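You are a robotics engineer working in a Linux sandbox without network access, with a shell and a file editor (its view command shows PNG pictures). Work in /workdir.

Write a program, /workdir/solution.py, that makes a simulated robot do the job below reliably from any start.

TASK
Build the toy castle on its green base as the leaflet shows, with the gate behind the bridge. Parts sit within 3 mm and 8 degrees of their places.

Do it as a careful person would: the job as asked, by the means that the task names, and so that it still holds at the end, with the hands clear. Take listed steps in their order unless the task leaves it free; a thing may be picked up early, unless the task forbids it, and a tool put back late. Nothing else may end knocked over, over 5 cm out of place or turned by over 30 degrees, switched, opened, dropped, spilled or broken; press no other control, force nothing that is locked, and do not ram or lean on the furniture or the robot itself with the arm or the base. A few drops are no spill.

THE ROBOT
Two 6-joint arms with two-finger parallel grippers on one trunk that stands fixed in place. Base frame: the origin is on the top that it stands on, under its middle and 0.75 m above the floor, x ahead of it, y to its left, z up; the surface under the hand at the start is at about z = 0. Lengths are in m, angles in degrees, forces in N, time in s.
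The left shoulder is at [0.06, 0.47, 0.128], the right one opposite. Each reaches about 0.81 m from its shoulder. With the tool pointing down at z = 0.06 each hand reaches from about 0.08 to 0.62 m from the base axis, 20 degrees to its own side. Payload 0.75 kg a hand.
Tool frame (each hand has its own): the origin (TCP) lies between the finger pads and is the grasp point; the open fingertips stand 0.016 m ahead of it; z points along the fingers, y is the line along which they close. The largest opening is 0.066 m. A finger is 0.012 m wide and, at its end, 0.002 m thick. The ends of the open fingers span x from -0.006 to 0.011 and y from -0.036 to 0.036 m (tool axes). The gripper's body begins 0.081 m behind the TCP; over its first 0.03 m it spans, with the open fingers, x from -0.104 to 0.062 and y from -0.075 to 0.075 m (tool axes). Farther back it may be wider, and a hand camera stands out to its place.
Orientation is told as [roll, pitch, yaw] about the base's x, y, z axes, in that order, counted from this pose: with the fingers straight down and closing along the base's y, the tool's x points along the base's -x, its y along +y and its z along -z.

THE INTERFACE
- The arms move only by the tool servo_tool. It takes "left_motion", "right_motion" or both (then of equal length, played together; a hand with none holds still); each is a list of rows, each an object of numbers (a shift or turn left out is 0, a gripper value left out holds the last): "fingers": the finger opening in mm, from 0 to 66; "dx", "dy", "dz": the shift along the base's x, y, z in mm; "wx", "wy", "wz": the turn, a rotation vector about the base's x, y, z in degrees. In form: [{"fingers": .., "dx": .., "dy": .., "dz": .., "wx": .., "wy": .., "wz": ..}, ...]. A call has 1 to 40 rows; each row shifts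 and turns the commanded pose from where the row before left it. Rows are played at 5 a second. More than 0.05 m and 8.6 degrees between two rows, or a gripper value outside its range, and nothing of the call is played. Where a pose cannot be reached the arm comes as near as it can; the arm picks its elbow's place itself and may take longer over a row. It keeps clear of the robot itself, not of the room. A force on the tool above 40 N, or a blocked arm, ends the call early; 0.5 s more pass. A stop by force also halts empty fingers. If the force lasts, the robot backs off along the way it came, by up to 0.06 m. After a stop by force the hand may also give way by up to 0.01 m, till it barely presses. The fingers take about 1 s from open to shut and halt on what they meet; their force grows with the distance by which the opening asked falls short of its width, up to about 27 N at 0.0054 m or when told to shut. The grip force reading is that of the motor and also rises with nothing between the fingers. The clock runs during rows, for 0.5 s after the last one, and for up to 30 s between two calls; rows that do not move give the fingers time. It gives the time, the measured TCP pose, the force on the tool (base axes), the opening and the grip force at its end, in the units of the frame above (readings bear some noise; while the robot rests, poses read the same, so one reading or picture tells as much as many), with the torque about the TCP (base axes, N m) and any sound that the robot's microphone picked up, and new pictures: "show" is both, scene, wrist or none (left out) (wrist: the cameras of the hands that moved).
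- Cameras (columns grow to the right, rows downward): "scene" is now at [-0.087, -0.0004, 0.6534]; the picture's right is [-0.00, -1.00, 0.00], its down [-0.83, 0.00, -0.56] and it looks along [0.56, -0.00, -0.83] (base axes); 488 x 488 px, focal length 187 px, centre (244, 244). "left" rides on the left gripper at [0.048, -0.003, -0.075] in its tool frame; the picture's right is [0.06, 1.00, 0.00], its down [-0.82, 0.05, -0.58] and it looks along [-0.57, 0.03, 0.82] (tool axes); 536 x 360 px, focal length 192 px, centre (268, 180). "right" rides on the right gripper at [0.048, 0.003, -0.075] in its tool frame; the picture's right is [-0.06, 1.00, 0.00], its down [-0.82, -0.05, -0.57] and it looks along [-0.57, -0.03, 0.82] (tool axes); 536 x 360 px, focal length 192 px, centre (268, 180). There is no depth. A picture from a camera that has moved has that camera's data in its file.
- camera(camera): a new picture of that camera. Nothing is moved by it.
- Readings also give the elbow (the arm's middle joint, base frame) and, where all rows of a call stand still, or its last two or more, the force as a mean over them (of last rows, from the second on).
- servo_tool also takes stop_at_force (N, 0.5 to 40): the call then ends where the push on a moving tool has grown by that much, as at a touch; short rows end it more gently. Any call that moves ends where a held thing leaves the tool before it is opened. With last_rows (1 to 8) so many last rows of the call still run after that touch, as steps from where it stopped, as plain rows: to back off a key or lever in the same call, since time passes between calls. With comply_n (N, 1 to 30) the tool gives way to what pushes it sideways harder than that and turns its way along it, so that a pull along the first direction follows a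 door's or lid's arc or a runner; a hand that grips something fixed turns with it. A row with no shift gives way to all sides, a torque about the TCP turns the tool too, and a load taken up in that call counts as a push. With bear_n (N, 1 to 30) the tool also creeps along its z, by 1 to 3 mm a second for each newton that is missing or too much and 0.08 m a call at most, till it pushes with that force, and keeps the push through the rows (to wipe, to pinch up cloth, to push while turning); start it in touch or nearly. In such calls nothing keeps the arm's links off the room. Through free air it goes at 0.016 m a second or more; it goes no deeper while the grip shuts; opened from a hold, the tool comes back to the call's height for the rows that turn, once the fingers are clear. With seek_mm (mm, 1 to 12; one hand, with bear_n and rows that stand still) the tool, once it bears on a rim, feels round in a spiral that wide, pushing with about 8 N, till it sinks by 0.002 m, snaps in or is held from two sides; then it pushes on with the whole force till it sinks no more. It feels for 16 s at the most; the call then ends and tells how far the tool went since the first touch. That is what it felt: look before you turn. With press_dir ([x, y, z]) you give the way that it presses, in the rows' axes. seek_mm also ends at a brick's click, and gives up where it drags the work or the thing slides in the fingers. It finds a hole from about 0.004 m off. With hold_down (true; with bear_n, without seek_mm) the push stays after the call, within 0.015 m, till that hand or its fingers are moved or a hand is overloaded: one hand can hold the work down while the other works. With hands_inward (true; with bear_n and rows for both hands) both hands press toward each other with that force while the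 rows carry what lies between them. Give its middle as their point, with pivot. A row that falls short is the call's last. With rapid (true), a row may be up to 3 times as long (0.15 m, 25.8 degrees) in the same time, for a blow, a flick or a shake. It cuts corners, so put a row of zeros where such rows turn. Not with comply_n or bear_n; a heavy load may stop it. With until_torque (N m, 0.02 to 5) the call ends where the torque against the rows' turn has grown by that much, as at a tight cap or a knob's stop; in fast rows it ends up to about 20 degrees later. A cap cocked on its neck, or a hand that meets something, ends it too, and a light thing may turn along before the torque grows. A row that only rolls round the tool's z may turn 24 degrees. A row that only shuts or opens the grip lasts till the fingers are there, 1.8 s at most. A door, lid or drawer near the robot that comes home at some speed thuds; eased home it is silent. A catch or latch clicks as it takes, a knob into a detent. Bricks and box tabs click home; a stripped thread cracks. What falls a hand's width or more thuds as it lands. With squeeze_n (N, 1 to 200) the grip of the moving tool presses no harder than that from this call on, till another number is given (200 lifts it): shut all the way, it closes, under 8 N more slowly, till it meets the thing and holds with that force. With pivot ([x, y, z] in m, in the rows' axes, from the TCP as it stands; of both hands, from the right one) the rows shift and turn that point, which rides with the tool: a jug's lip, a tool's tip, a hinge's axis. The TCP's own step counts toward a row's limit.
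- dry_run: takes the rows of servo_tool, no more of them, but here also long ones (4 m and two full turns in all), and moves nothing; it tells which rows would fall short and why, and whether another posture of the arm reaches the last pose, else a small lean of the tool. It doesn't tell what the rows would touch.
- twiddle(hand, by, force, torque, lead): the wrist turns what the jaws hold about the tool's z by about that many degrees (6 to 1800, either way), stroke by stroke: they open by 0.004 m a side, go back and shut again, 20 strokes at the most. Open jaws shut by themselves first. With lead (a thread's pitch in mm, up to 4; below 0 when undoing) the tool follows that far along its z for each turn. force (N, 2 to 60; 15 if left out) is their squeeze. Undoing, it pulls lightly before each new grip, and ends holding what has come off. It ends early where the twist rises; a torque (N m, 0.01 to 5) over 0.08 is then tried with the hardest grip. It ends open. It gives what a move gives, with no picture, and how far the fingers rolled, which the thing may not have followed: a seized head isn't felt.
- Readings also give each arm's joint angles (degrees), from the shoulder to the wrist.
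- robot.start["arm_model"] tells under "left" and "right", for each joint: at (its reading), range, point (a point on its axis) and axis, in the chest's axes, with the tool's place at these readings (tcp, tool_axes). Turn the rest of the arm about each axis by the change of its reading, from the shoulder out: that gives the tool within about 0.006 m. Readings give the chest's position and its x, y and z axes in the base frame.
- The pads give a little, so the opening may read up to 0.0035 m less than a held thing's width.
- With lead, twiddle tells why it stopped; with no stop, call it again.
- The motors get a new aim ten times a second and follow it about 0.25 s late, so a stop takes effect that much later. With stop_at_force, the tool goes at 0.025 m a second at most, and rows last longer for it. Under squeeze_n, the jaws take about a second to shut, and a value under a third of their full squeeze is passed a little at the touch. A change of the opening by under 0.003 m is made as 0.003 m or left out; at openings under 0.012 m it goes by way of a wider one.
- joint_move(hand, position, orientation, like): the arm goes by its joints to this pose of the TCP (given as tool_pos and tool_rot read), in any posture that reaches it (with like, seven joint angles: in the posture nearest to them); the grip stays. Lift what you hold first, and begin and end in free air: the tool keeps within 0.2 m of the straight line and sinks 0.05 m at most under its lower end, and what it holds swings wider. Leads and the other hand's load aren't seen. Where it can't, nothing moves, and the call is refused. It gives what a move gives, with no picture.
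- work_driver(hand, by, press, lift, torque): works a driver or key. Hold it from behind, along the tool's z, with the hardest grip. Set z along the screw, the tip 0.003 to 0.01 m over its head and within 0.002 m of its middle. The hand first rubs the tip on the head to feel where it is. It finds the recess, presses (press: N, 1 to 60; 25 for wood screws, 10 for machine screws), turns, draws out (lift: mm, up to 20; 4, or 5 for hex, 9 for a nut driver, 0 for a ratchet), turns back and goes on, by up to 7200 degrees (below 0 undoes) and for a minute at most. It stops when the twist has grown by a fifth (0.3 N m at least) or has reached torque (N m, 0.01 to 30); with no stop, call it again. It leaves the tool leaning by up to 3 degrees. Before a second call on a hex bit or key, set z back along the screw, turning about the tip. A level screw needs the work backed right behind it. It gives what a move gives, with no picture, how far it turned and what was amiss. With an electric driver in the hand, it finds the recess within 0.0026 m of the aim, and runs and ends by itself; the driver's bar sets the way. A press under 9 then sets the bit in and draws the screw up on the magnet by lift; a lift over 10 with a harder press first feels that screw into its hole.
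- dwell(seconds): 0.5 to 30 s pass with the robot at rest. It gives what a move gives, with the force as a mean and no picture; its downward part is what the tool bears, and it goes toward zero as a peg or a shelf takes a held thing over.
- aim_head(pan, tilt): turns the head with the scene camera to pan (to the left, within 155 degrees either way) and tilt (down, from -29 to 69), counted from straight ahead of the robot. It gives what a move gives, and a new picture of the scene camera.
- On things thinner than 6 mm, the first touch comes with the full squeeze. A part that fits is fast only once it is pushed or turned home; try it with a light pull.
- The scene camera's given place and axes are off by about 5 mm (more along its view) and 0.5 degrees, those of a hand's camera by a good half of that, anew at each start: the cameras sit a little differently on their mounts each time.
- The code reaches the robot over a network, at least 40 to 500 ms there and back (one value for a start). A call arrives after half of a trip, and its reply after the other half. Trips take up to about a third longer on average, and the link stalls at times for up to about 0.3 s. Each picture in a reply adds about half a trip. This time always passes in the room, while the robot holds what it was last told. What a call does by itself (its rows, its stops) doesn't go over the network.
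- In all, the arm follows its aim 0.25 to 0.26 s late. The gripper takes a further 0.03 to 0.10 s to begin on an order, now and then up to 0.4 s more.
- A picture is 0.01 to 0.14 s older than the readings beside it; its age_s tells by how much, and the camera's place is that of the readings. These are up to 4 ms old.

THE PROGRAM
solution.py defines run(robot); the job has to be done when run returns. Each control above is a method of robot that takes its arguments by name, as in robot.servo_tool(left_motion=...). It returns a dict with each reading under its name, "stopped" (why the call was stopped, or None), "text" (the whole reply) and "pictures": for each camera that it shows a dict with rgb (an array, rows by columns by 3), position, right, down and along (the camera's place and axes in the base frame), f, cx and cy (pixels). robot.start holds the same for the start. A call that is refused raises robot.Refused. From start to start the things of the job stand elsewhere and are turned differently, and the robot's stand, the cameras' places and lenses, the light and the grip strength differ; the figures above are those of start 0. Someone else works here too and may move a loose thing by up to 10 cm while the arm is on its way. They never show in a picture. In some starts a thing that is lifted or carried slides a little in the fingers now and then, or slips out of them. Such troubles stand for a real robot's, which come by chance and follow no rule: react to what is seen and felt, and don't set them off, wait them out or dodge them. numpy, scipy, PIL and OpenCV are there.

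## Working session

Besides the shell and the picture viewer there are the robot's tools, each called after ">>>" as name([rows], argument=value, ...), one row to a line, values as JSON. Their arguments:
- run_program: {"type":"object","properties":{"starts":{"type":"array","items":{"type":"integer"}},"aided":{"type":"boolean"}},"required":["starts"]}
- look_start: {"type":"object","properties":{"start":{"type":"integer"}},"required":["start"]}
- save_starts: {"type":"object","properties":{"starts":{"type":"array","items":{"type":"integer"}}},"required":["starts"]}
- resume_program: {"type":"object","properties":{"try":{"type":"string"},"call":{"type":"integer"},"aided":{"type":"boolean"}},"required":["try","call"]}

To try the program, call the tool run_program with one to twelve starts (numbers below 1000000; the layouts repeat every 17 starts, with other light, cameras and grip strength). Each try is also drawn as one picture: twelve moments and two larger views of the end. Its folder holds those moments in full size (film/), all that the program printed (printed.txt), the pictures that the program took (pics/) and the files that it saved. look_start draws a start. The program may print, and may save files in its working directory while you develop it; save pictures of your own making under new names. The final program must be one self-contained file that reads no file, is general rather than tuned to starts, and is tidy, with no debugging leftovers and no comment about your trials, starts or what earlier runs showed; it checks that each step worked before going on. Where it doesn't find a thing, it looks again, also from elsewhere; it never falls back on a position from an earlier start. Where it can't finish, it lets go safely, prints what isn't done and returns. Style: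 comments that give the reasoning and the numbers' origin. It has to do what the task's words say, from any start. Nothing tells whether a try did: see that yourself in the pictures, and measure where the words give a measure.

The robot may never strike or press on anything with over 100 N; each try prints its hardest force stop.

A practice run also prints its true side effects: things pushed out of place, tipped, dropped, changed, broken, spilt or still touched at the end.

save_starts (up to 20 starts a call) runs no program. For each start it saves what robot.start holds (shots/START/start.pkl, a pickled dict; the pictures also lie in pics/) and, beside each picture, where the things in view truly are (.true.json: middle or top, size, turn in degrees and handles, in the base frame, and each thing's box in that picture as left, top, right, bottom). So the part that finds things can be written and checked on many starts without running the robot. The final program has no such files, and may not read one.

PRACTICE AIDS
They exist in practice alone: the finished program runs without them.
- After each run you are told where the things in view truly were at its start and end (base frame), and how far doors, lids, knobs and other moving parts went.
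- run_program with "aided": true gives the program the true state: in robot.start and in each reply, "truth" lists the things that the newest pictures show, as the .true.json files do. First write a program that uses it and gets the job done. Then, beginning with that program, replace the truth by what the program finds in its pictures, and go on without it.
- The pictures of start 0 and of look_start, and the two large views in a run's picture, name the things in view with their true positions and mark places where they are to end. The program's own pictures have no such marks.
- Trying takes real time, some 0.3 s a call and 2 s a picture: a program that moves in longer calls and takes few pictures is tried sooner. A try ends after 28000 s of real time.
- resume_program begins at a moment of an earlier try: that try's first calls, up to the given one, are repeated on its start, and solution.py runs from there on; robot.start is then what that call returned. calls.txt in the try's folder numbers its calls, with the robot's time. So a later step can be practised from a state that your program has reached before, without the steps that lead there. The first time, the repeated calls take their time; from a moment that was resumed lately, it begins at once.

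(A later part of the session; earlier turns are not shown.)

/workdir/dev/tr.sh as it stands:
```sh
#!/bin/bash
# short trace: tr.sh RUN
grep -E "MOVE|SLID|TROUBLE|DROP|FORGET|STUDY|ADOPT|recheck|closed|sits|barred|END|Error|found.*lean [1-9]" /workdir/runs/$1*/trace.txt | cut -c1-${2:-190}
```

View /workdir/tmp/a.png

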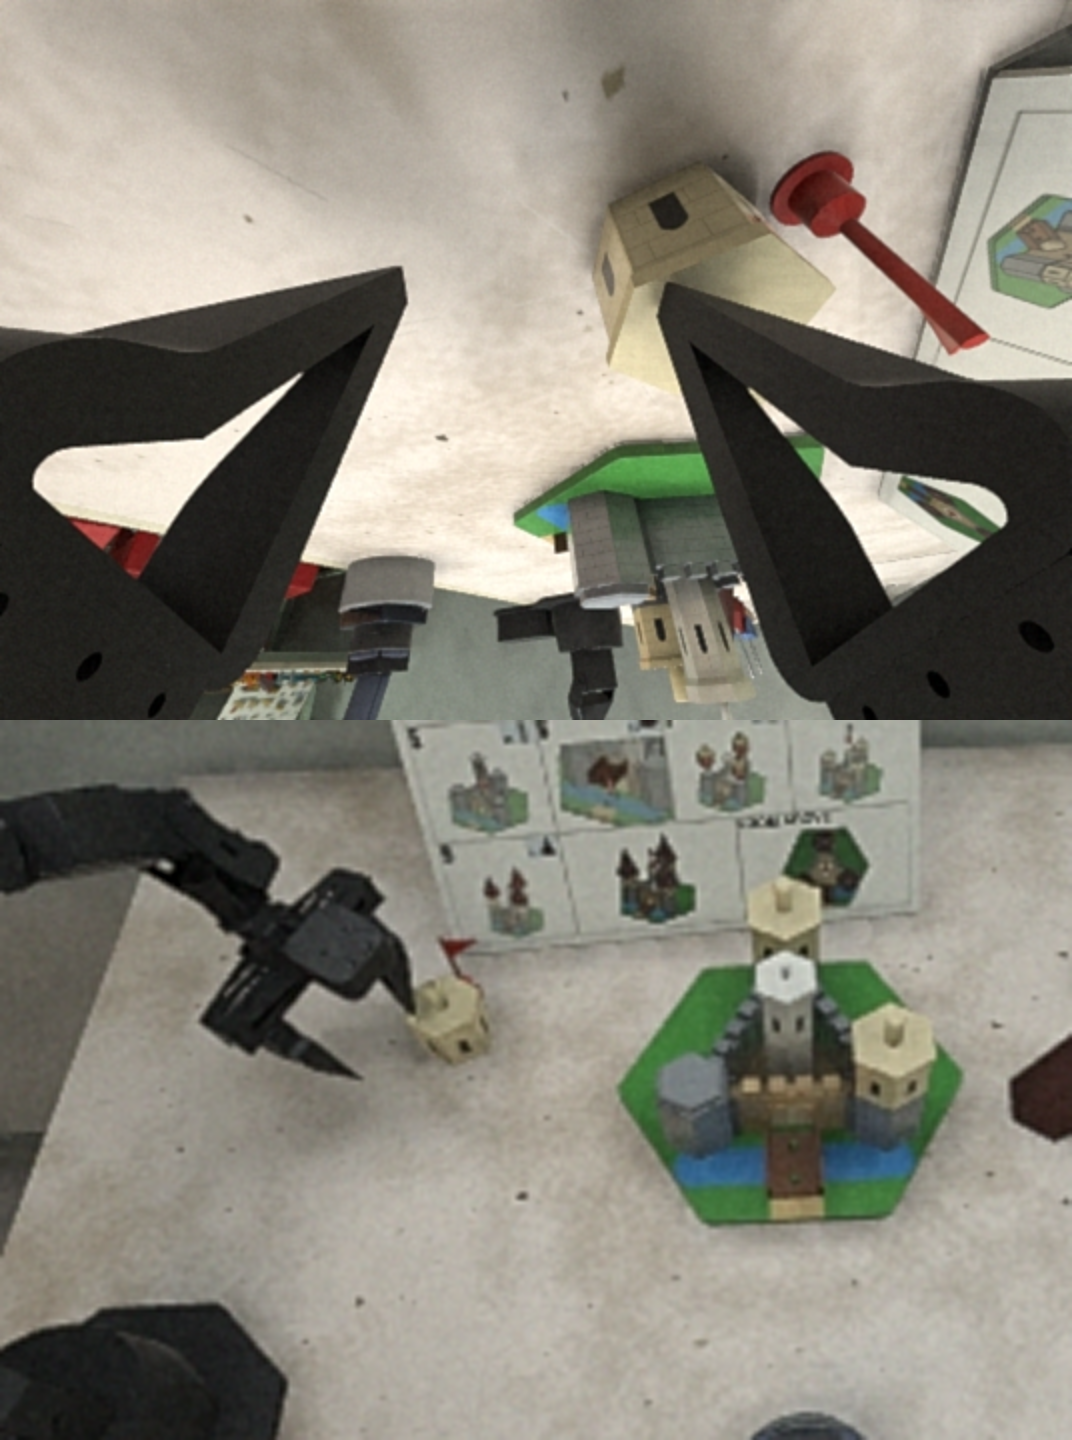

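>>> run_program(starts=[106,107,108,109,110,111,112,113,114,115], aided=true)

```text
start 106: the program ran to its end; ended at 884 s after 583 calls; force stops 0; side effects: none; picture: runs/036_start106/film.png
truly, at the start (base frame, m): castle base middle [0.31, 0.01, 0.013], turned -92.0 degrees; grey tower middle [0.23, 0.221, 0.035], turned -73.0 degrees; cream turret middle [0.354, 0.227, 0.035], turned -88.0 degrees; brown roof middle [0.343, -0.21, 0.05], turned -58.0 degrees; grey tower middle [0.144, 0.295, 0.035], turned 0.0 degrees; cream turret middle [0.36, 0.328, 0.035], turned -97.0 degrees; brown roof middle [0.317, -0.33, 0.05], turned -69.0 degrees; grey tower middle [0.231, 0.386, 0.035], turned 117.0 degrees; cream turret middle [0.327, 0.427, 0.035], turned -109.0 degrees; brown roof middle [0.459, -0.423, 0.05], turned -89.0 degrees; beige gate middle [0.152, -0.104, 0.029], turned -93.0 degrees; grey battlement middle [0.21, -0.244, 0.029], turned -84.0 degrees; grey battlement middle [0.114, -0.302, 0.029], turned -70.0 degrees; white keep middle [0.479, 0.21, 0.07], turned -102.0 degrees; red flag middle [0.433, 0.316, 0.035], turned -98.0 degrees; brown bridge middle [0.475, -0.191, 0.009], turned -91.0 degrees
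truly, at the end (base frame, m): castle base middle [0.31, 0.011, 0.013], turned -92.0 degrees; grey tower middle [0.272, 0.082, 0.047], turned -92.0 degrees; cream turret middle [0.395, 0.008, 0.109], turned 88.0 degrees; brown roof middle [0.265, -0.061, 0.169], turned -122.0 degrees; grey tower middle [0.391, 0.008, 0.047], turned 148.0 degrees; cream turret middle [0.265, -0.061, 0.109], turned -152.0 degrees; brown roof middle [0.396, 0.009, 0.169], turned 58.0 degrees; grey tower middle [0.267, -0.058, 0.047], turned 28.0 degrees; cream turret middle [0.27, 0.086, 0.109], turned 88.0 degrees; brown roof middle [0.27, 0.086, 0.169], turned -122.0 degrees; beige gate middle [0.268, 0.013, 0.041], turned -92.0 degrees; grey battlement middle [0.331, -0.026, 0.041], turned -152.0 degrees; grey battlement middle [0.332, 0.048, 0.041], turned -32.0 degrees; white keep middle [0.31, 0.011, 0.082], turned -152.0 degrees; red flag middle [0.309, 0.002, 0.175], turned -91.0 degrees; brown bridge middle [0.23, 0.014, 0.021], turned -92.0 degrees
The castle is built.

start 107: the program ran to its end; ended at 1008 s after 547 calls; force stops 0; side effects: none; picture: runs/036_start107/film.png
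truly, at the start (base frame, m): castle base middle [0.342, 0.012, 0.013], turned -90.0 degrees; grey tower middle [0.152, 0.168, 0.035], turned -79.0 degrees; cream turret middle [0.283, 0.21, 0.035], turned -68.0 degrees; brown roof middle [0.323, -0.201, 0.05], turned -81.0 degrees; grey tower middle [0.177, 0.295, 0.035], turned 22.0 degrees; cream turret middle [0.334, 0.294, 0.035], turned -92.0 degrees; brown roof middle [0.435, -0.296, 0.05], turned -80.0 degrees; grey tower middle [0.257, 0.403, 0.035], turned 168.0 degrees; cream turret middle [0.393, 0.408, 0.035], turned -74.0 degrees; brown roof middle [0.395, -0.459, 0.05], turned -80.0 degrees; beige gate middle [0.11, -0.121, 0.029], turned -61.0 degrees; grey battlement middle [0.205, -0.307, 0.029], turned -91.0 degrees; grey battlement middle [0.261, -0.41, 0.029], turned -73.0 degrees; white keep middle [0.443, 0.207, 0.07], turned -81.0 degrees; red flag middle [0.414, 0.3, 0.035], turned -90.0 degrees; brown bridge middle [0.42, -0.182, 0.009], turned -90.0 degrees
truly, at the end (base frame, m): castle base middle [0.341, 0.014, 0.013], turned -90.0 degrees; grey tower middle [0.301, 0.085, 0.047], turned -91.0 degrees; cream turret middle [0.426, 0.014, 0.109], turned 150.0 degrees; brown roof middle [0.298, -0.058, 0.169], turned 179.0 degrees; grey tower middle [0.422, 0.014, 0.047], turned 150.0 degrees; cream turret middle [0.299, -0.059, 0.109], turned -150.0 degrees; brown roof middle [0.299, 0.088, 0.169], turned -120.0 degrees; grey tower middle [0.301, -0.056, 0.047], turned 30.0 degrees; cream turret middle [0.299, 0.088, 0.109], turned 150.0 degrees; brown roof middle [0.425, 0.014, 0.169], turned -120.0 degrees; beige gate middle [0.298, 0.016, 0.041], turned -90.0 degrees; grey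 battlement middle [0.362, 0.051, 0.041], turned -30.0 degrees; grey battlement middle [0.363, -0.023, 0.041], turned 30.0 degrees; white keep middle [0.341, 0.015, 0.082], turned -151.0 degrees; red flag middle [0.341, 0.005, 0.175], turned -90.0 degrees; brown bridge middle [0.261, 0.015, 0.021], turned 89.0 degrees
The castle is built.

start 108: the program ran to its end; ended at 919 s after 664 calls; force stops 0; side effects: none; picture: runs/036_start108/film.png
truly, at the start (base frame, m): castle base middle [0.355, 0.015, 0.013], turned -91.0 degrees; grey tower middle [0.174, 0.18, 0.035], turned -97.0 degrees; cream turret middle [0.349, 0.231, 0.035], turned -94.0 degrees; brown roof middle [0.335, -0.21, 0.05], turned -61.0 degrees; grey tower middle [0.245, 0.281, 0.035], turned 40.0 degrees; cream turret middle [0.357, 0.337, 0.035], turned -104.0 degrees; brown roof middle [0.354, -0.333, 0.05], turned -69.0 degrees; grey tower middle [0.25, 0.4, 0.035], turned 171.0 degrees; cream turret middle [0.355, 0.44, 0.035], turned -93.0 degrees; brown roof middle [0.307, -0.47, 0.05], turned -74.0 degrees; beige gate middle [0.161, -0.185, 0.029], turned -71.0 degrees; grey battlement middle [0.099, -0.241, 0.029], turned -102.0 degrees; grey battlement middle [0.165, -0.337, 0.029], turned -102.0 degrees; white keep middle [0.444, 0.218, 0.07], turned -104.0 degrees; red flag middle [0.451, 0.316, 0.035], turned -86.0 degrees; brown bridge middle [0.452, -0.196, 0.009], turned -85.0 degrees
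truly, at the end (base frame, m): castle base middle [0.356, 0.014, 0.013], turned -91.0 degrees; grey tower middle [0.316, 0.085, 0.047], turned -91.0 degrees; cream turret middle [0.312, -0.06, 0.109], turned -151.0 degrees; brown roof middle [0.312, -0.06, 0.169], turned -121.0 degrees; grey tower middle [0.314, -0.056, 0.047], turned 29.0 degrees; cream turret middle [0.314, 0.088, 0.109], turned -31.0 degrees; brown roof middle [0.44, 0.013, 0.169], turned -121.0 degrees; cream turret middle [0.44, 0.012, 0.109], turned -90.0 degrees; brown roof middle [0.314, 0.088, 0.169], turned -121.0 degrees; beige gate middle [0.313, 0.014, 0.041], turned -91.0 degrees; grey battlement middle [0.375, -0.024, 0.041], turned -151.0 degrees; grey battlement middle [0.378, 0.049, 0.041], turned -31.0 degrees; white keep middle [0.355, 0.014, 0.082], turned -91.0 degrees; red flag middle [0.355, 0.005, 0.175], turned -91.0 degrees; brown bridge middle [0.276, 0.017, 0.021], turned -91.0 degrees
The castle is built.

start 109: the program ran to its end; ended at 877 s after 568 calls; force stops 0; side effects: none; picture: runs/036_start109/film.png
truly, at the start (base frame, m): castle base middle [0.349, 0.008, 0.013], turned -92.0 degrees; grey tower middle [0.143, 0.118, 0.035], turned -72.0 degrees; cream turret middle [0.262, 0.219, 0.035], turned -114.0 degrees; brown roof middle [0.33, -0.218, 0.05], turned -83.0 degrees; grey tower middle [0.142, 0.229, 0.035], turned 55.0 degrees; cream turret middle [0.331, 0.319, 0.035], turned -82.0 degrees; brown roof middle [0.388, -0.331, 0.05], turned -87.0 degrees; grey tower middle [0.239, 0.312, 0.035], turned 164.0 degrees; cream turret middle [0.364, 0.399, 0.035], turned -82.0 degrees; brown roof middle [0.332, -0.447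, 0.05], turned -94.0 degrees; beige gate middle [0.145, -0.131, 0.029], turned -120.0 degrees; grey battlement middle [0.256, -0.234, 0.029], turned -100.0 degrees; grey battlement middle [0.222, -0.39, 0.029], turned -121.0 degrees; white keep middle [0.431, 0.199, 0.07], turned -108.0 degrees; red flag middle [0.52, 0.2, 0.035], turned -115.0 degrees; brown bridge middle [0.429, -0.197, 0.009], turned -94.0 degrees
truly, at the end (base frame, m): castle base middle [0.349, 0.008, 0.013], turned -92.0 degrees; grey tower middle [0.31, 0.079, 0.047], turned -91.0 degrees; cream turret middle [0.309, 0.082, 0.109], turned -31.0 degrees; brown roof middle [0.305, -0.064, 0.169], turned -2.0 degrees; grey tower middle [0.307, -0.062, 0.047], turned 28.0 degrees; cream turret middle [0.305, -0.065, 0.109], turned 28.0 degrees; brown roof middle [0.309, 0.082, 0.169], turned 58.0 degrees; grey tower middle [0.431, 0.006, 0.047], turned 148.0 degrees; cream turret middle [0.435, 0.006, 0.109], turned -92.0 degrees; brown roof middle [0.435, 0.006, 0.169], turned 58.0 degrees; beige gate middle [0.307, 0.009, 0.041], turned -91.0 degrees; grey battlement middle [0.369, -0.03, 0.041], turned -151.0 degrees; grey battlement middle [0.371, 0.045, 0.041], turned -32.0 degrees; white keep middle [0.349, 0.007, 0.082], turned -92.0 degrees; red flag middle [0.349, -0.002, 0.175], turned -91.0 degrees; brown bridge middle [0.269, 0.011, 0.021], turned 88.0 degrees
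The castle is built.

start 110: the program ran to its end; ended at 894 s after 595 calls; force stops 0; side effects: none; picture: runs/036_start110/film.png
truly, at the start (base frame, m): castle base middle [0.311, 0.013, 0.013], turned -88.0 degrees; grey tower middle [0.22, 0.221, 0.035], turned -74.0 degrees; cream turret middle [0.319, 0.22, 0.035], turned -76.0 degrees; brown roof middle [0.344, -0.209, 0.05], turned -64.0 degrees; grey tower middle [0.203, 0.315, 0.035], turned 21.0 degrees; cream turret middle [0.324, 0.32, 0.035], turned -109.0 degrees; brown roof middle [0.334, -0.326, 0.05], turned -82.0 degrees; grey tower middle [0.216, 0.447, 0.035], turned 140.0 degrees; cream turret middle [0.437, 0.419, 0.035], turned -105.0 degrees; brown roof middle [0.359, -0.473, 0.05], turned -56.0 degrees; beige gate middle [0.145, -0.135, 0.029], turned -115.0 degrees; grey battlement middle [0.151, -0.275, 0.029], turned -90.0 degrees; grey battlement middle [0.202, -0.442, 0.029], turned -105.0 degrees; white keep middle [0.425, 0.217, 0.07], turned -81.0 degrees; red flag middle [0.43, 0.286, 0.035], turned -79.0 degrees; brown bridge middle [0.438, -0.175, 0.009], turned -90.0 degrees
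truly, at the end (base frame, m): castle base middle [0.312, 0.013, 0.013], turned -89.0 degrees; grey tower middle [0.269, 0.082, 0.047], turned -89.0 degrees; cream turret middle [0.397, 0.014, 0.109], turned 91.0 degrees; brown roof middle [0.266, 0.085, 0.169], turned -119.0 degrees; grey tower middle [0.273, -0.059, 0.047], turned 31.0 degrees; cream turret middle [0.267, 0.086, 0.109], turned -29.0 degrees; brown roof middle [0.396, 0.013, 0.169], turned -119.0 degrees; grey tower middle [0.393, 0.014, 0.047], turned 151.0 degrees; cream turret middle [0.271, -0.062, 0.109], turned 151.0 degrees; brown roof middle [0.271, -0.062, 0.169], turned -59.0 degrees; beige gate middle [0.269, 0.012, 0.041], turned -89.0 degrees; grey battlement middle [0.333, -0.025, 0.041], turned -148.0 degrees; grey battlement middle [0.331, 0.051, 0.041], turned -29.0 degrees; white keep middle [0.312, 0.013, 0.082], turned -89.0 degrees; red flag middle [0.312, 0.004, 0.175], turned -88.0 degrees; brown bridge middle [0.232, 0.01, 0.021], turned -89.0 degrees
Trouble: the tower is not where the fingers are to shut.
The castle is built.

start 111: the program ran to its end; ended at 1048 s after 570 calls; force stops 0; side effects: none; picture: runs/036_start111/film.png
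truly, at the start (base frame, m): castle base middle [0.319, 0.013, 0.013], turned -92.0 degrees; grey tower middle [0.255, 0.225, 0.035], turned -98.0 degrees; cream turret middle [0.339, 0.217, 0.035], turned -91.0 degrees; brown roof middle [0.33, -0.221, 0.05], turned -72.0 degrees; grey tower middle [0.125, 0.278, 0.035], turned 3.0 degrees; cream turret middle [0.351, 0.305, 0.035], turned -77.0 degrees; brown roof middle [0.323, -0.332, 0.05], turned -60.0 degrees; grey tower middle [0.234, 0.387, 0.035], turned 151.0 degrees; cream turret middle [0.472, 0.398, 0.035], turned -95.0 degrees; brown roof middle [0.298, -0.451, 0.05], turned -66.0 degrees; beige gate middle [0.184, -0.178, 0.029], turned -93.0 degrees; grey battlement middle [0.152, -0.287, 0.029], turned -58.0 degrees; grey battlement middle [0.195, -0.433, 0.029], turned -77.0 degrees; white keep middle [0.432, 0.217, 0.07], turned -88.0 degrees; brown bridge middle [0.431, -0.185, 0.009], turned -96.0 degrees; red cone middle [0.27, -0.804, 0.018], turned 86.0 degrees
truly, at the end (base frame, m): castle base middle [0.319, 0.013, 0.013], turned -92.0 degrees; grey tower middle [0.281, 0.084, 0.047], turned -92.0 degrees; cream turret middle [0.273, -0.06, 0.109], turned -152.0 degrees; brown roof middle [0.403, 0.009, 0.169], turned -123.0 degrees; grey tower middle [0.399, 0.01, 0.047], turned 148.0 degrees; cream turret middle [0.403, 0.009, 0.109], turned -92.0 degrees; brown roof middle [0.279, 0.087, 0.169], turned -122.0 degrees; grey tower middle [0.276, -0.056, 0.047], turned 28.0 degrees; cream turret middle [0.279, 0.087, 0.109], turned 148.0 degrees; brown roof middle [0.273, -0.06, 0.169], turned -122.0 degrees; beige gate middle [0.276, 0.014, 0.041], turned -92.0 degrees; grey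 battlement middle [0.338, -0.025, 0.041], turned 28.0 degrees; grey battlement middle [0.341, 0.049, 0.041], turned -32.0 degrees; white keep middle [0.319, 0.013, 0.082], turned -152.0 degrees; red flag middle [0.319, 0.004, 0.175], turned -92.0 degrees; brown bridge middle [0.239, 0.017, 0.021], turned -92.0 degrees
The castle is built.

start 112: the program ran to its end; ended at 850 s after 553 calls; force stops 0; side effects: none; picture: runs/036_start112/film.png
truly, at the start (base frame, m): castle base middle [0.301, 0.015, 0.013], turned -93.0 degrees; grey tower middle [0.225, 0.213, 0.035], turned -82.0 degrees; cream turret middle [0.314, 0.215, 0.035], turned -96.0 degrees; brown roof middle [0.317, -0.212, 0.05], turned -76.0 degrees; grey tower middle [0.226, 0.301, 0.035], turned -4.0 degrees; cream turret middle [0.347, 0.3, 0.035], turned -72.0 degrees; brown roof middle [0.319, -0.332, 0.05], turned -60.0 degrees; grey tower middle [0.21, 0.416, 0.035], turned 117.0 degrees; cream turret middle [0.343, 0.417, 0.035], turned -77.0 degrees; brown roof middle [0.451, -0.46, 0.05], turned -94.0 degrees; beige gate middle [0.104, -0.096, 0.029], turned -112.0 degrees; grey battlement middle [0.224, -0.207, 0.029], turned -69.0 degrees; grey battlement middle [0.199, -0.34, 0.029], turned -84.0 degrees; white keep middle [0.437, 0.217, 0.07], turned -98.0 degrees; red flag middle [0.419, 0.293, 0.035], turned -86.0 degrees; brown bridge middle [0.421, -0.227, 0.009], turned -84.0 degrees
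truly, at the end (base frame, m): castle base middle [0.301, 0.015, 0.013], turned -93.0 degrees; grey tower middle [0.264, 0.087, 0.047], turned -93.0 degrees; cream turret middle [0.385, 0.01, 0.109], turned 88.0 degrees; brown roof middle [0.254, -0.056, 0.169], turned -123.0 degrees; grey tower middle [0.382, 0.011, 0.047], turned 148.0 degrees; cream turret middle [0.254, -0.056, 0.109], turned -153.0 degrees; brown roof middle [0.261, 0.089, 0.169], turned -123.0 degrees; grey tower middle [0.257, -0.053, 0.047], turned 27.0 degrees; cream turret middle [0.262, 0.09, 0.109], turned -33.0 degrees; brown roof middle [0.385, 0.01, 0.169], turned -123.0 degrees; beige gate middle [0.258, 0.018, 0.041], turned -93.0 degrees; grey battlement middle [0.32, -0.023, 0.041], turned -154.0 degrees; grey battlement middle [0.324, 0.05, 0.041], turned -33.0 degrees; white keep middle [0.301, 0.015, 0.082], turned -153.0 degrees; red flag middle [0.3, 0.006, 0.175], turned -93.0 degrees; brown bridge middle [0.221, 0.019, 0.021], turned 87.0 degrees
The castle is built.

start 113: the program ran to its end; ended at 3917 s after 1663 calls; force stops 0; side effects: none; picture: runs/036_start113/film.png
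truly, at the start (base frame, m): castle base middle [0.352, 0.013, 0.013], turned -90.0 degrees; grey tower middle [0.164, 0.116, 0.035], turned -65.0 degrees; cream turret middle [0.291, 0.215, 0.035], turned -61.0 degrees; brown roof middle [0.318, -0.212, 0.05], turned -55.0 degrees; grey tower middle [0.174, 0.275, 0.035], turned 50.0 degrees; cream turret middle [0.334, 0.316, 0.035], turned -103.0 degrees; brown roof middle [0.323, -0.332, 0.05], turned -60.0 degrees; grey tower middle [0.251, 0.438, 0.035], turned 147.0 degrees; cream turret middle [0.367, 0.421, 0.035], turned -79.0 degrees; brown roof middle [0.43, -0.465, 0.05], turned -32.0 degrees; beige gate middle [0.127, -0.137, 0.029], turned -56.0 degrees; grey battlement middle [0.224, -0.242, 0.029], turned -72.0 degrees; grey battlement middle [0.176, -0.357, 0.029], turned -68.0 degrees; white keep middle [0.419, 0.219, 0.07], turned -108.0 degrees; brown bridge middle [0.466, -0.183, 0.009], turned -117.0 degrees; leaflet middle [0.626, -0.022, 0.133], turned -91.0 degrees
truly, at the end (base frame, m): castle base middle [0.353, 0.013, 0.013], turned -90.0 degrees; grey tower middle [0.312, 0.084, 0.047], turned -90.0 degrees; cream turret middle [0.31, -0.061, 0.109], turned -91.0 degrees; brown roof middle [0.31, -0.061, 0.169], turned -124.0 degrees; grey tower middle [0.434, 0.012, 0.047], turned 149.0 degrees; cream turret middle [0.31, 0.087, 0.109], turned -30.0 degrees; brown roof middle [0.439, 0.013, 0.169], turned -122.0 degrees; grey tower middle [0.312, -0.057, 0.047], turned 29.0 degrees; cream turret middle [0.438, 0.013, 0.109], turned -91.0 degrees; brown roof middle [0.31, 0.087, 0.169], turned -60.0 degrees; beige gate middle [0.311, 0.014, 0.041], turned -90.0 degrees; grey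 battlement middle [0.374, -0.023, 0.041], turned -151.0 degrees; grey battlement middle [0.373, 0.05, 0.041], turned -31.0 degrees; white keep middle [0.353, 0.012, 0.082], turned -90.0 degrees; red flag middle [0.352, 0.003, 0.175], turned -90.0 degrees; brown bridge middle [0.272, 0.013, 0.021], turned -90.0 degrees
Trouble: the tower is not where the fingers are to shut.
Trouble: stopped in row 23 (right hand): the held thing left the tool; the commanded pose is now the measured one.
Trouble: not to be found: roof, turret.
Trouble: not to be found: roof, turret.
Trouble: not to be found: roof, turret, battlement.
Trouble: not to be found: roof, turret.
Trouble: not to be found: roof, turret, battlement.
Trouble: not to be found: roof, turret, battlement.
Not done: battlement, turret, roof

start 114: the program ran to its end; ended at 1021 s after 598 calls; force stops 0; side effects: none; picture: runs/036_start114/film.png
truly, at the start (base frame, m): castle base middle [0.312, 0.013, 0.013], turned -92.0 degrees; grey tower middle [0.233, 0.216, 0.035], turned -94.0 degrees; cream turret middle [0.346, 0.221, 0.035], turned -101.0 degrees; brown roof middle [0.306, -0.212, 0.05], turned -49.0 degrees; grey tower middle [0.13, 0.295, 0.035], turned 12.0 degrees; cream turret middle [0.353, 0.309, 0.035], turned -113.0 degrees; brown roof middle [0.447, -0.33, 0.05], turned -38.0 degrees; grey tower middle [0.251, 0.32, 0.035], turned -178.0 degrees; cream turret middle [0.47, 0.382, 0.035], turned -53.0 degrees; brown roof middle [0.366, -0.452, 0.05], turned -34.0 degrees; beige gate middle [0.108, -0.109, 0.029], turned -126.0 degrees; grey battlement middle [0.173, -0.215, 0.029], turned -116.0 degrees; grey battlement middle [0.233, -0.421, 0.029],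 turned -58.0 degrees; white keep middle [0.46, 0.204, 0.07], turned -94.0 degrees; red flag middle [0.489, 0.278, 0.035], turned -98.0 degrees; brown bridge middle [0.414, -0.21, 0.009], turned -111.0 degrees
truly, at the end (base frame, m): castle base middle [0.312, 0.012, 0.013], turned -92.0 degrees; grey tower middle [0.274, 0.084, 0.047], turned -92.0 degrees; cream turret middle [0.397, 0.01, 0.109], turned 88.0 degrees; brown roof middle [0.272, 0.087, 0.169], turned -123.0 degrees; grey tower middle [0.393, 0.01, 0.047], turned 148.0 degrees; cream turret middle [0.266, -0.06, 0.109], turned 28.0 degrees; brown roof middle [0.397, 0.01, 0.169], turned -63.0 degrees; grey tower middle [0.269, -0.057, 0.047], turned 28.0 degrees; cream turret middle [0.272, 0.087, 0.109], turned 88.0 degrees; brown roof middle [0.267, -0.059, 0.169], turned -62.0 degrees; beige gate middle [0.27, 0.015, 0.041], turned -93.0 degrees; grey battlement middle [0.332, -0.025, 0.041], turned -152.0 degrees; grey battlement middle [0.335, 0.048, 0.041], turned -32.0 degrees; white keep middle [0.313, 0.012, 0.082], turned -152.0 degrees; red flag middle [0.313, 0.003, 0.175], turned -92.0 degrees; brown bridge middle [0.233, 0.016, 0.021], turned 88.0 degrees
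The castle is built.

start 115: the program ran to its end; ended at 1367 s after 707 calls; force stops 0; side effects: none; picture: runs/036_start115/film.png
truly, at the start (base frame, m): castle base middle [0.363, 0.015, 0.013], turned -89.0 degrees; grey tower middle [0.177, 0.192, 0.035], turned -85.0 degrees; cream turret middle [0.283, 0.212, 0.035], turned -95.0 degrees; brown roof middle [0.35, -0.204, 0.05], turned -77.0 degrees; grey tower middle [0.144, 0.306, 0.035], turned -5.0 degrees; cream turret middle [0.301, 0.334, 0.035], turned -92.0 degrees; brown roof middle [0.333, -0.328, 0.05], turned -74.0 degrees; grey tower middle [0.207, 0.436, 0.035], turned 143.0 degrees; cream turret middle [0.432, 0.444, 0.035], turned -100.0 degrees; brown roof middle [0.305, -0.458, 0.05], turned -64.0 degrees; beige gate middle [0.169, -0.144, 0.029], turned -117.0 degrees; grey battlement middle [0.119, -0.296, 0.029], turned -73.0 degrees; grey battlement middle [0.176, -0.345, 0.029], turned -89.0 degrees; white keep middle [0.479, 0.222, 0.07], turned -117.0 degrees; red flag middle [0.375, 0.274, 0.035], turned -98.0 degrees; brown bridge middle [0.472, -0.208, 0.009], turned -101.0 degrees
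truly, at the end (base frame, m): castle base middle [0.363, 0.014, 0.013], turned -89.0 degrees; grey tower middle [0.321, 0.083, 0.047], turned -89.0 degrees; cream turret middle [0.319, 0.086, 0.109], turned -29.0 degrees; brown roof middle [0.318, 0.086, 0.169], turned -179.0 degrees; grey tower middle [0.444, 0.017, 0.047], turned 152.0 degrees; cream turret middle [0.323, -0.06, 0.109], turned 32.0 degrees; brown roof middle [0.447, 0.017, 0.169], turned 61.0 degrees; grey tower middle [0.325, -0.057, 0.047], turned 32.0 degrees; cream turret middle [0.447, 0.016, 0.109], turned -148.0 degrees; brown roof middle [0.323, -0.06, 0.169], turned -118.0 degrees; beige gate middle [0.32, 0.014, 0.041], turned -89.0 degrees; grey battlement middle [0.385, -0.021, 0.041], turned -149.0 degrees; grey battlement middle [0.383, 0.052, 0.041], turned -28.0 degrees; white keep middle [0.364, 0.014, 0.082], turned -149.0 degrees; red flag middle [0.364, 0.005, 0.175], turned -89.0 degrees; brown bridge middle [0.283, 0.013, 0.021], turned -89.0 degrees
Trouble: the flag has not stayed in its place.
Trouble: stopped in row 6 (right hand): the held thing left the tool; the commanded pose is now the measured one.
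The castle is built.
```

```bash
cd /workdir; dev/tr.sh 036_start113 200 | awk '$1>=480' | grep -v "recheck" | head -70; n=$(grep -n "TROUBLE stopped" runs/036_start113/trace.txt | head -1 | cut -d: -f1); sed -n "$((n-12)),$((n+40))p" runs/036_start113/trace.txt | cut -c1-240
```

```text
 482  829.3   sits flag [ 0.47 -0.32 -0.32  0.29 -0.14 -0.22] (26.0 -3.3 -0.4 | 0.2) (24.7 -3.5 0.0 | 0.5)
 488  840.4 MOVE roof lean 0>0 start pitch [29.99 -0.  ] w 45 right direct cost 2.2 from [ 455.38 -470.73   -0.  ] to [334.43  82.81 118.71] pitch [30.    0.09] grip cost 0
 500  861.0  closed 44.699999999999996 45 15.3
 519  895.3   sits roof [ 0.05  1.1  -0.54 -0.04  0.06  0.04] (24.4 -2.7 -0.8 | 0.5) (24.5 -3.2 0.0 | 0.4)
 522  898.8 MOVE roof lean 0>0 start pitch [29.99  0.  ] w 45 right direct cost 2.4 from [ 348.11 -335.78   -0.  ] to [462.38  10.55 118.94] pitch [30.    0.09] grip cost 0
 533  921.0  closed 44.2 45 18.6
 554  954.6   sits roof [ 1.28  1.24 -0.48  0.08  0.13 -0.96] (25.7 -2.3 -0.5 | -0.3) (24.6 -3.2 0.0 | -0.3)
 557  957.4 MOVE roof lean 0>0 start pitch [22.51  0.  ] w 45 right direct cost 0.2 from [ 343.45 -214.54   -0.  ] to [335.19 -63.36 118.83] pitch [22.5  0.1] grip cost 0
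 567  974.2  closed 42.9 45 15.3
 570  983.8 TROUBLE stopped in row 23 (right hand): the held thing left the tool; the commanded pose is now the measured one 
 573  987.6   FORGET roof [335.17 -63.64 164.04]
 590 1018.0   sits roof [ 1.87  0.5   0.18 -0.3  -0.21 -0.9 ] (23.5 -1.8 0.1 | 0.4) (22.8 -1.5 0.0 | -0.7)
 590 1018.0   sits roof [-0.73  0.01  0.12 -0.14  0.01  0.1 ] (23.2 -1.2 -0.2 | -0.6) (22.8 -1.5 0.0 | -0.7)
 590 1018.0   sits flag [ 0.15 -0.89 -0.23  0.2  -0.05  2.95] (23.7 -1.7 -0.3 | 2.3) (22.8 -1.5 0.0 | -0.7)
 608 1053.8   FORGET turret [332.67 -61.55  73.79]
 608 1053.8   sits bridge [-0.49 -0.53  0.15  0.01 -0.37  0.03] (23.6 -0.7 0.1 | -0.7) (23.1 -1.1 0.0 | -0.7)
 611 1059.8   sits battlement [-1.11  0.71 -0.45 -0.15  0.02 -0.83] (23.7 -1.0 -0.4 | -0.6) (23.1 -1.3 0.0 | -0.7)
 620 1075.4   sits battlement [ 0.82  0.43 -0.61  0.05  0.09 -0.32] (23.8 -1.8 -0.5 | -0.0) (23.2 -1.1 0.0 | -0.7)
 620 1075.4   sits gate [ 0.47  0.5  -0.58 -0.2   0.16  0.15] (23.1 -1.1 -0.6 | -0.6) (23.2 -1.1 0.0 | -0.7)
 635 1107.1   STUDY roof 150 nothing
 635 1107.1   STUDY turret 150 nothing
 653 1160.2   STUDY roof 150 nothing
 653 1160.2   STUDY turret 150 nothing
 669 1210.2   STUDY roof 150 nothing
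 669 1210.2   STUDY turret 150 nothing
 732 1358.7 TROUBLE not to be found: roof, turret 
 747 1384.0   sits roof [ 1.88  0.41  0.22 -0.18 -0.28 -1.73] (22.8 -1.7 0.1 | -0.4) (22.1 -1.2 0.0 | -0.7)
 747 1384.0   sits roof [-1.22  0.05  0.16  0.03  0.2  -0.06] (22.1 -0.9 -0.2 | -0.7) (22.1 -1.2 0.0 | -0.7)
 747 1384.0   sits flag [-0.29 -1.13 -0.1  -0.02  0.26 -0.05] (22.6 -1.7 -0.2 | -0.7) (22.1 -1.2 0.0 | -0.7)
 747 1384.0   sits bridge [-0.72 -0.36  0.04 -0.07  0.14 -0.17] (22.4 -0.6 -0.0 | -0.8) (22.1 -1.2 0.0 | -0.7)
 752 1395.3   sits battlement [-1.08  0.73 -0.34 -0.02 -0.04 -0.84] (22.8 -0.8 -0.3 | -0.6) (22.2 -1.1 0.0 | -0.7)
 761 1412.8   sits battlement [ 0.65  0.08 -0.48 -0.12  0.29  0.3 ] (22.6 -2.1 -0.4 | 0.6) (22.2 -1.1 0.0 | -0.7)
 761 1412.8   sits gate [ 0.52  0.82 -0.87  0.2   0.1   0.51] (22.2 -0.7 -0.9 | -0.2) (22.2 -1.1 0.0 | -0.7)
 773 1436.9   FORGET roof [483.75 -71.57  12.22]
 779 1451.8   STUDY roof 35 nothing
 785 1473.4   STUDY roof 150 nothing
 785 1473.4   STUDY turret 150 nothing
 797 1513.5   found roof [486.18 -79.65  44.49] 42 lean 110 25 (47.2 -92.7 -74.5 | -16.1)
 800 1519.0   FORGET roof [486.18 -79.65  44.49]
 806 1532.3   STUDY roof 35 nothing
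 812 1553.8   STUDY roof 150 nothing
 812 1553.8   STUDY turret 150 nothing
 826 1602.3   STUDY roof 150 nothing
 826 1602.3   STUDY turret 150 nothing
 883 1739.7 TROUBLE not to be found: roof, turret 
 898 1764.4   sits roof [ 1.49  0.38  0.35 -0.23 -0.12 -1.38] (22.7 -1.5 0.3 | 0.1) (22.4 -1.3 0.0 | -0.5)
 898 1764.4   sits roof [-1.22 -0.05  0.16 -0.04  0.04  0.21] (22.2 -1.1 -0.2 | -0.3) (22.4 -1.3 0.0 | -0.5)
 898 1764.4   sits flag [-0.38 -1.    0.1   0.15  0.16 -1.53] (22.8 -1.6 0.0 | -2.1) (22.4 -1.3 0.0 | -0.5)
 898 1764.4   sits bridge [-0.66 -0.33  0.29 -0.08  0.06 -0.14] (22.7 -0.8 0.2 | -0.7) (22.4 -1.3 0.0 | -0.5)
 903 1775.7   sits battlement [-1.61  0.55 -0.23 -0.11  0.18 -0.26] (22.4 -1.0 -0.2 | 0.1) (22.4 -1.2 0.0 | -0.6)
 921 1815.1   FORGET battlement [396.88 -24.39  11.48]
 921 1815.1   sits gate [ 0.33  0.91 -0.76  0.18  0.22  0.49] (22.0 -0.3 -0.8 | -0.3) (22.2 -0.8 0.0 | -0.8)
 939 1860.7   STUDY roof 150 nothing
 939 1860.7   STUDY turret 150 nothing
 939 1860.7   STUDY battlement 150 nothing
 957 1931.2   FORGET roof [ 395.65 -102.52   12.19]
 960 1940.1   STUDY roof 35 nothing
 966 1961.7   STUDY roof 150 nothing
 966 1961.7   STUDY turret 150 nothing
 966 1961.7   STUDY battlement 150 [33, 28] at [606.84  13.06 152.48] up [-0.44  0.89  0.09] low 123.9
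 972 1998.3   FORGET battlement [613.09  41.26 149.98]
 984 2029.2   STUDY roof 150 nothing
 984 2029.2   STUDY turret 150 nothing
 984 2029.2   STUDY battlement 150 nothing
 990 2065.8   found battlement [380.24 -33.    61.78] 177 lean 94 35 (6.2 -10.0 49.8 | -31.5)
 999 2085.1   FORGET battlement [377.15 -33.98  73.53]
 999 2085.1   STUDY battlement 35 nothing
1008 2117.8   FORGET roof [ 436.13 -270.09    0.  ]
1014 2130.7   STUDY roof 35 nothing
1026 2163.9   FORGET roof [ 327.76 -180.3     0.01]
 550  950.2  home, left [ 0.46 -0.6  -1.96 -0.14  0.1  -0.07]
 554  954.6  look right moved [ 0.05 -0.73  0.09  0.01  0.09 -0.01] base:0.98/195(24.6 -3.2 0.0 | -0.3) keep:0.81/261 towe:0.70/155 turr:0.88/172 turr:0.79/73 flag:0.69/321 batt:0.83/101 roof:0.84/632 roof:0.65/447(25.6 -2.5 -0.2 | -0.3)
 554  954.6   refit roof 1 0.6699962579423863
 554  954.6   sits roof [ 1.28  1.24 -0.48  0.08  0.13 -0.96] (25.7 -2.3 -0.5 | -0.3) (24.6 -3.2 0.0 | -0.3)
 557  957.4 MOVE roof lean 0>0 start pitch [22.51  0.  ] w 45 right direct cost 0.2 from [ 343.45 -214.54   -0.  ] to [335.19 -63.36 118.83] pitch [22.5  0.1] grip cost 0
 562  965.8  look right moved [ 0.11  0.09  0.37 -0.18  0.    0.03] base:0.79/442(24.6 -2.2 0.0 | -0.3) towe:0.83/110 turr:0.89/262 roof:0.71/529 roof:0.82/129
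 562  965.8   tint 0.9576529947916667 miss 1.562638053258619 opening 65.8
 565  969.3  look right moved [-0.09  0.97 -0.28  0.08 -0.12 -0.02] base:0.80/327(24.8 -3.8 0.0 | -0.5) towe:0.90/148 turr:0.89/358 roof:0.76/735
 565  969.3   tint 0.9576106770833334 miss 2.3589068880313016 opening 65.8
 566  971.6    settle [ 0.32  0.07 -0.73  0.01  0.21 -0.18] drag [-0.19 -0.16  0.29  0.19 -0.43 -0.14] [-0.02 -0.08  0.63  0.32 -0.04 -0.1 ]
 566  971.6  grasp error [ 0.32  0.07 -0.73  0.01  0.21 -0.18] (25.2 -2.5 -0.0 | 0.4)
 567  974.2  closed 42.9 45 15.3
 570  983.8 TROUBLE stopped in row 23 (right hand): the held thing left the tool; the commanded pose is now the measured one 
 573  987.6   FORGET roof [335.17 -63.64 164.04]
 579  996.6 base [375.21  11.67   0.02] -0.6997956374704281 (22.2 -1.3 0.0 | -0.7)
 583 1004.6  look right moved [-2.98  0.71 -0.02 -0.    0.02 -0.24] base:0.85/545(22.4 -1.3 0.0 | -0.6) keep:0.48/158 towe:0.56/81 towe:0.55/102 towe:0.74/96 turr:0.24/161 turr:0.79/71 turr:0.86/78 flag:0.83/98 roof:0.62/217 roof:0.72/222 b
 583 1004.6  look right moved [-2.99  0.7  -0.03  0.01  0.02 -0.24] base:0.84/558(22.4 -1.2 0.0 | -0.6) keep:0.48/158 towe:0.54/81 towe:0.56/97 towe:0.67/129 turr:0.79/71 turr:0.86/76 flag:0.83/99 roof:0.62/218 roof:0.72/222 brid:0.83/142
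 590 1018.0  look left moved [-1.29  3.44 -0.24 -0.05  0.06 -1.14] base:0.76/378(22.8 -1.5 0.0 | -0.7) towe:0.85/73 towe:0.83/136 towe:0.66/93 turr:0.44/183 turr:0.89/127 turr:0.76/97 flag:0.81/151 roof:0.76/567 roof:0.72/325 brid:0.88/185
 590 1018.0   refit roof 2 0.7111469830430475
 590 1018.0   sits roof [ 1.87  0.5   0.18 -0.3  -0.21 -0.9 ] (23.5 -1.8 0.1 | 0.4) (22.8 -1.5 0.0 | -0.7)
 590 1018.0   refit roof 2 0.7141336654892158
 590 1018.0   sits roof [-0.73  0.01  0.12 -0.14  0.01  0.1 ] (23.2 -1.2 -0.2 | -0.6) (22.8 -1.5 0.0 | -0.7)
 590 1018.0   refit flag 2 0.8294034975846757
 590 1018.0   sits flag [ 0.15 -0.89 -0.23  0.2  -0.05  2.95] (23.7 -1.7 -0.3 | 2.3) (22.8 -1.5 0.0 | -0.7)
 590 1018.0   refit turret 2 0.37767545318719314
 596 1029.1  look right moved [-1.3  -0.06 -0.88  0.05 -0.04 -0.11] base:0.93/438(23.0 -1.3 0.0 | -0.6) keep:0.27/125 towe:0.70/78 towe:0.66/90 turr:0.47/167(22.6 -0.8 -0.1 | 0.4) turr:0.84/71 flag:0.68/69 roof:0.69/206 roof:0.69/197 brid:0
 596 1029.1  look right moved [-1.31 -0.06 -0.9   0.05 -0.05 -0.11] base:0.93/440(23.0 -1.3 0.0 | -0.6) towe:0.70/78 towe:0.66/90 turr:0.47/167(22.6 -0.8 -0.1 | 0.4) turr:0.84/71 flag:0.68/69 roof:0.69/206 roof:0.69/197 brid:0.82/84
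 596 1029.1   refit turret 3 0.4059575120825902
 599 1034.2  look right moved [-0.17  0.25  0.47  0.01  0.09 -0.1 ] base:0.70/309(22.9 -1.3 0.0 | -0.6) keep:0.61/133 towe:0.70/82 towe:0.85/78 turr:0.46/176(22.5 -0.8 -0.1 | 0.1) flag:0.59/51 batt:0.63/77 roof:0.77/163 roof:0.85/106
 599 1034.2   refit turret 4 0.40978860658981114
 602 1041.2  look right moved [-0.71  0.41  0.58 -0.22 -0.17  0.05] base:0.83/372(23.0 -1.4 0.0 | -0.6) keep:0.53/124 towe:0.64/86 towe:0.67/105 turr:0.50/171(22.6 -0.9 -0.1 | 0.1) turr:0.71/94 flag:0.71/86 gate:0.73/110 roof:0.71/165 roof:
 602 1041.2   refit turret 5 0.43374313153150224
 608 1053.8  look left moved [-1.01  1.28  0.45 -0.06 -0.02 -0.16] base:0.87/561(23.1 -1.1 0.0 | -0.7) keep:0.54/189 towe:0.73/95 turr:0.33/179(22.6 -0.5 -0.1 | 0.0) turr:0.79/81 flag:0.73/80 gate:0.70/90 roof:0.79/385 roof:0.62/114 brid:0.
 608 1053.8  look left moved [-1.    1.28  0.41 -0.06 -0.02 -0.16] base:0.86/550(23.1 -1.1 0.0 | -0.7) keep:0.56/179 towe:0.74/98 turr:0.81/83 flag:0.75/81 gate:0.71/91 roof:0.79/385 roof:0.62/114 brid:0.80/150
 608 1053.8   refit turret 6 0.4267478689192804
 608 1053.8   FORGET turret [332.67 -61.55  73.79]
 608 1053.8   refit bridge 6 0.7427659660650321
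 608 1053.8   sits bridge [-0.49 -0.53  0.15  0.01 -0.37  0.03] (23.6 -0.7 0.1 | -0.7) (23.1 -1.1 0.0 | -0.7)
 608 1053.8   refit battlement 6 0.4617797499214934
 611 1059.8  look left moved [ 0.76  0.8  -0.42 -0.08 -0.01 -0.22] base:0.88/399(23.1 -1.3 0.0 | -0.7) towe:0.72/86 towe:0.84/143 turr:0.89/107 turr:0.93/100 flag:0.83/72 roof:0.79/307 roof:0.81/305 brid:0.84/122
 611 1059.8   refit battlement 7 0.5135848258588955
 611 1059.8   sits battlement [-1.11  0.71 -0.45 -0.15  0.02 -0.83] (23.7 -1.0 -0.4 | -0.6) (23.1 -1.3 0.0 | -0.7)
 611 1059.8   refit battlement 7 0.4720829092136308
 617 1070.5  look right moved [ 0.23 -0.09 -0.21  0.07 -0.02 -0.2 ] base:0.91/532(23.2 -1.2 0.0 | -0.7) keep:0.38/182 towe:0.77/74 towe:0.53/92 towe:0.53/170 flag:0.76/88 roof:0.73/78 roof:0.63/221 brid:0.72/100
 617 1070.5  look right moved [ 0.24 -0.1  -0.23  0.08 -0.01 -0.21] base:0.92/529(23.2 -1.2 0.0 | -0.7) towe:0.77/74 towe:0.53/93 towe:0.52/173 flag:0.76/90 roof:0.73/78 roof:0.63/221 brid:0.72/100
 617 1070.5   refit battlement 8 0.4417900557429504
 620 1075.4  look right moved [-0.35 -0.53  0.2   0.05 -0.05 -0.14] base:0.74/369(23.2 -1.1 0.0 | -0.7) keep:0.73/171 towe:0.73/89 towe:0.52/205 flag:0.65/62 batt:0.63/95(23.8 -2.3 -0.1 | -0.3) roof:0.76/100 roof:0.72/240
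 620 1075.4   refit battlement 9 0.5027341717742672
 620 1075.4   sits battlement [ 0.82  0.43 -0.61  0.05  0.09 -0.32] (23.8 -1.8 -0.5 | -0.0) (23.2 -1.1 0.0 | -0.7)
 620 1075.4   refit gate 9 0.5380218721889395
 620 1075.4   sits gate [ 0.47  0.5  -0.58 -0.2   0.16  0.15] (23.1 -1.1 -0.6 | -0.6) (23.2 -1.1 0.0 | -0.7)
 623 1081.1  look right moved [-0.41  0.07 -1.05  0.04 -0.1   0.15] base:0.92/375(23.3 -1.0 0.0 | -0.7) keep:0.34/157 towe:0.75/71 towe:0.61/74 towe:0.49/146 flag:0.73/69 roof:0.71/207 roof:0.69/199 brid:0.75/84
 623 1081.1  look right moved [-0.4   0.06 -1.06  0.04 -0.1   0.15] base:0.92/375(23.3 -1.0 0.0 | -0.7) towe:0.76/71 towe:0.61/74 towe:0.49/146 flag:0.73/69 roof:0.70/207 roof:0.69/199 brid:0.75/84
```

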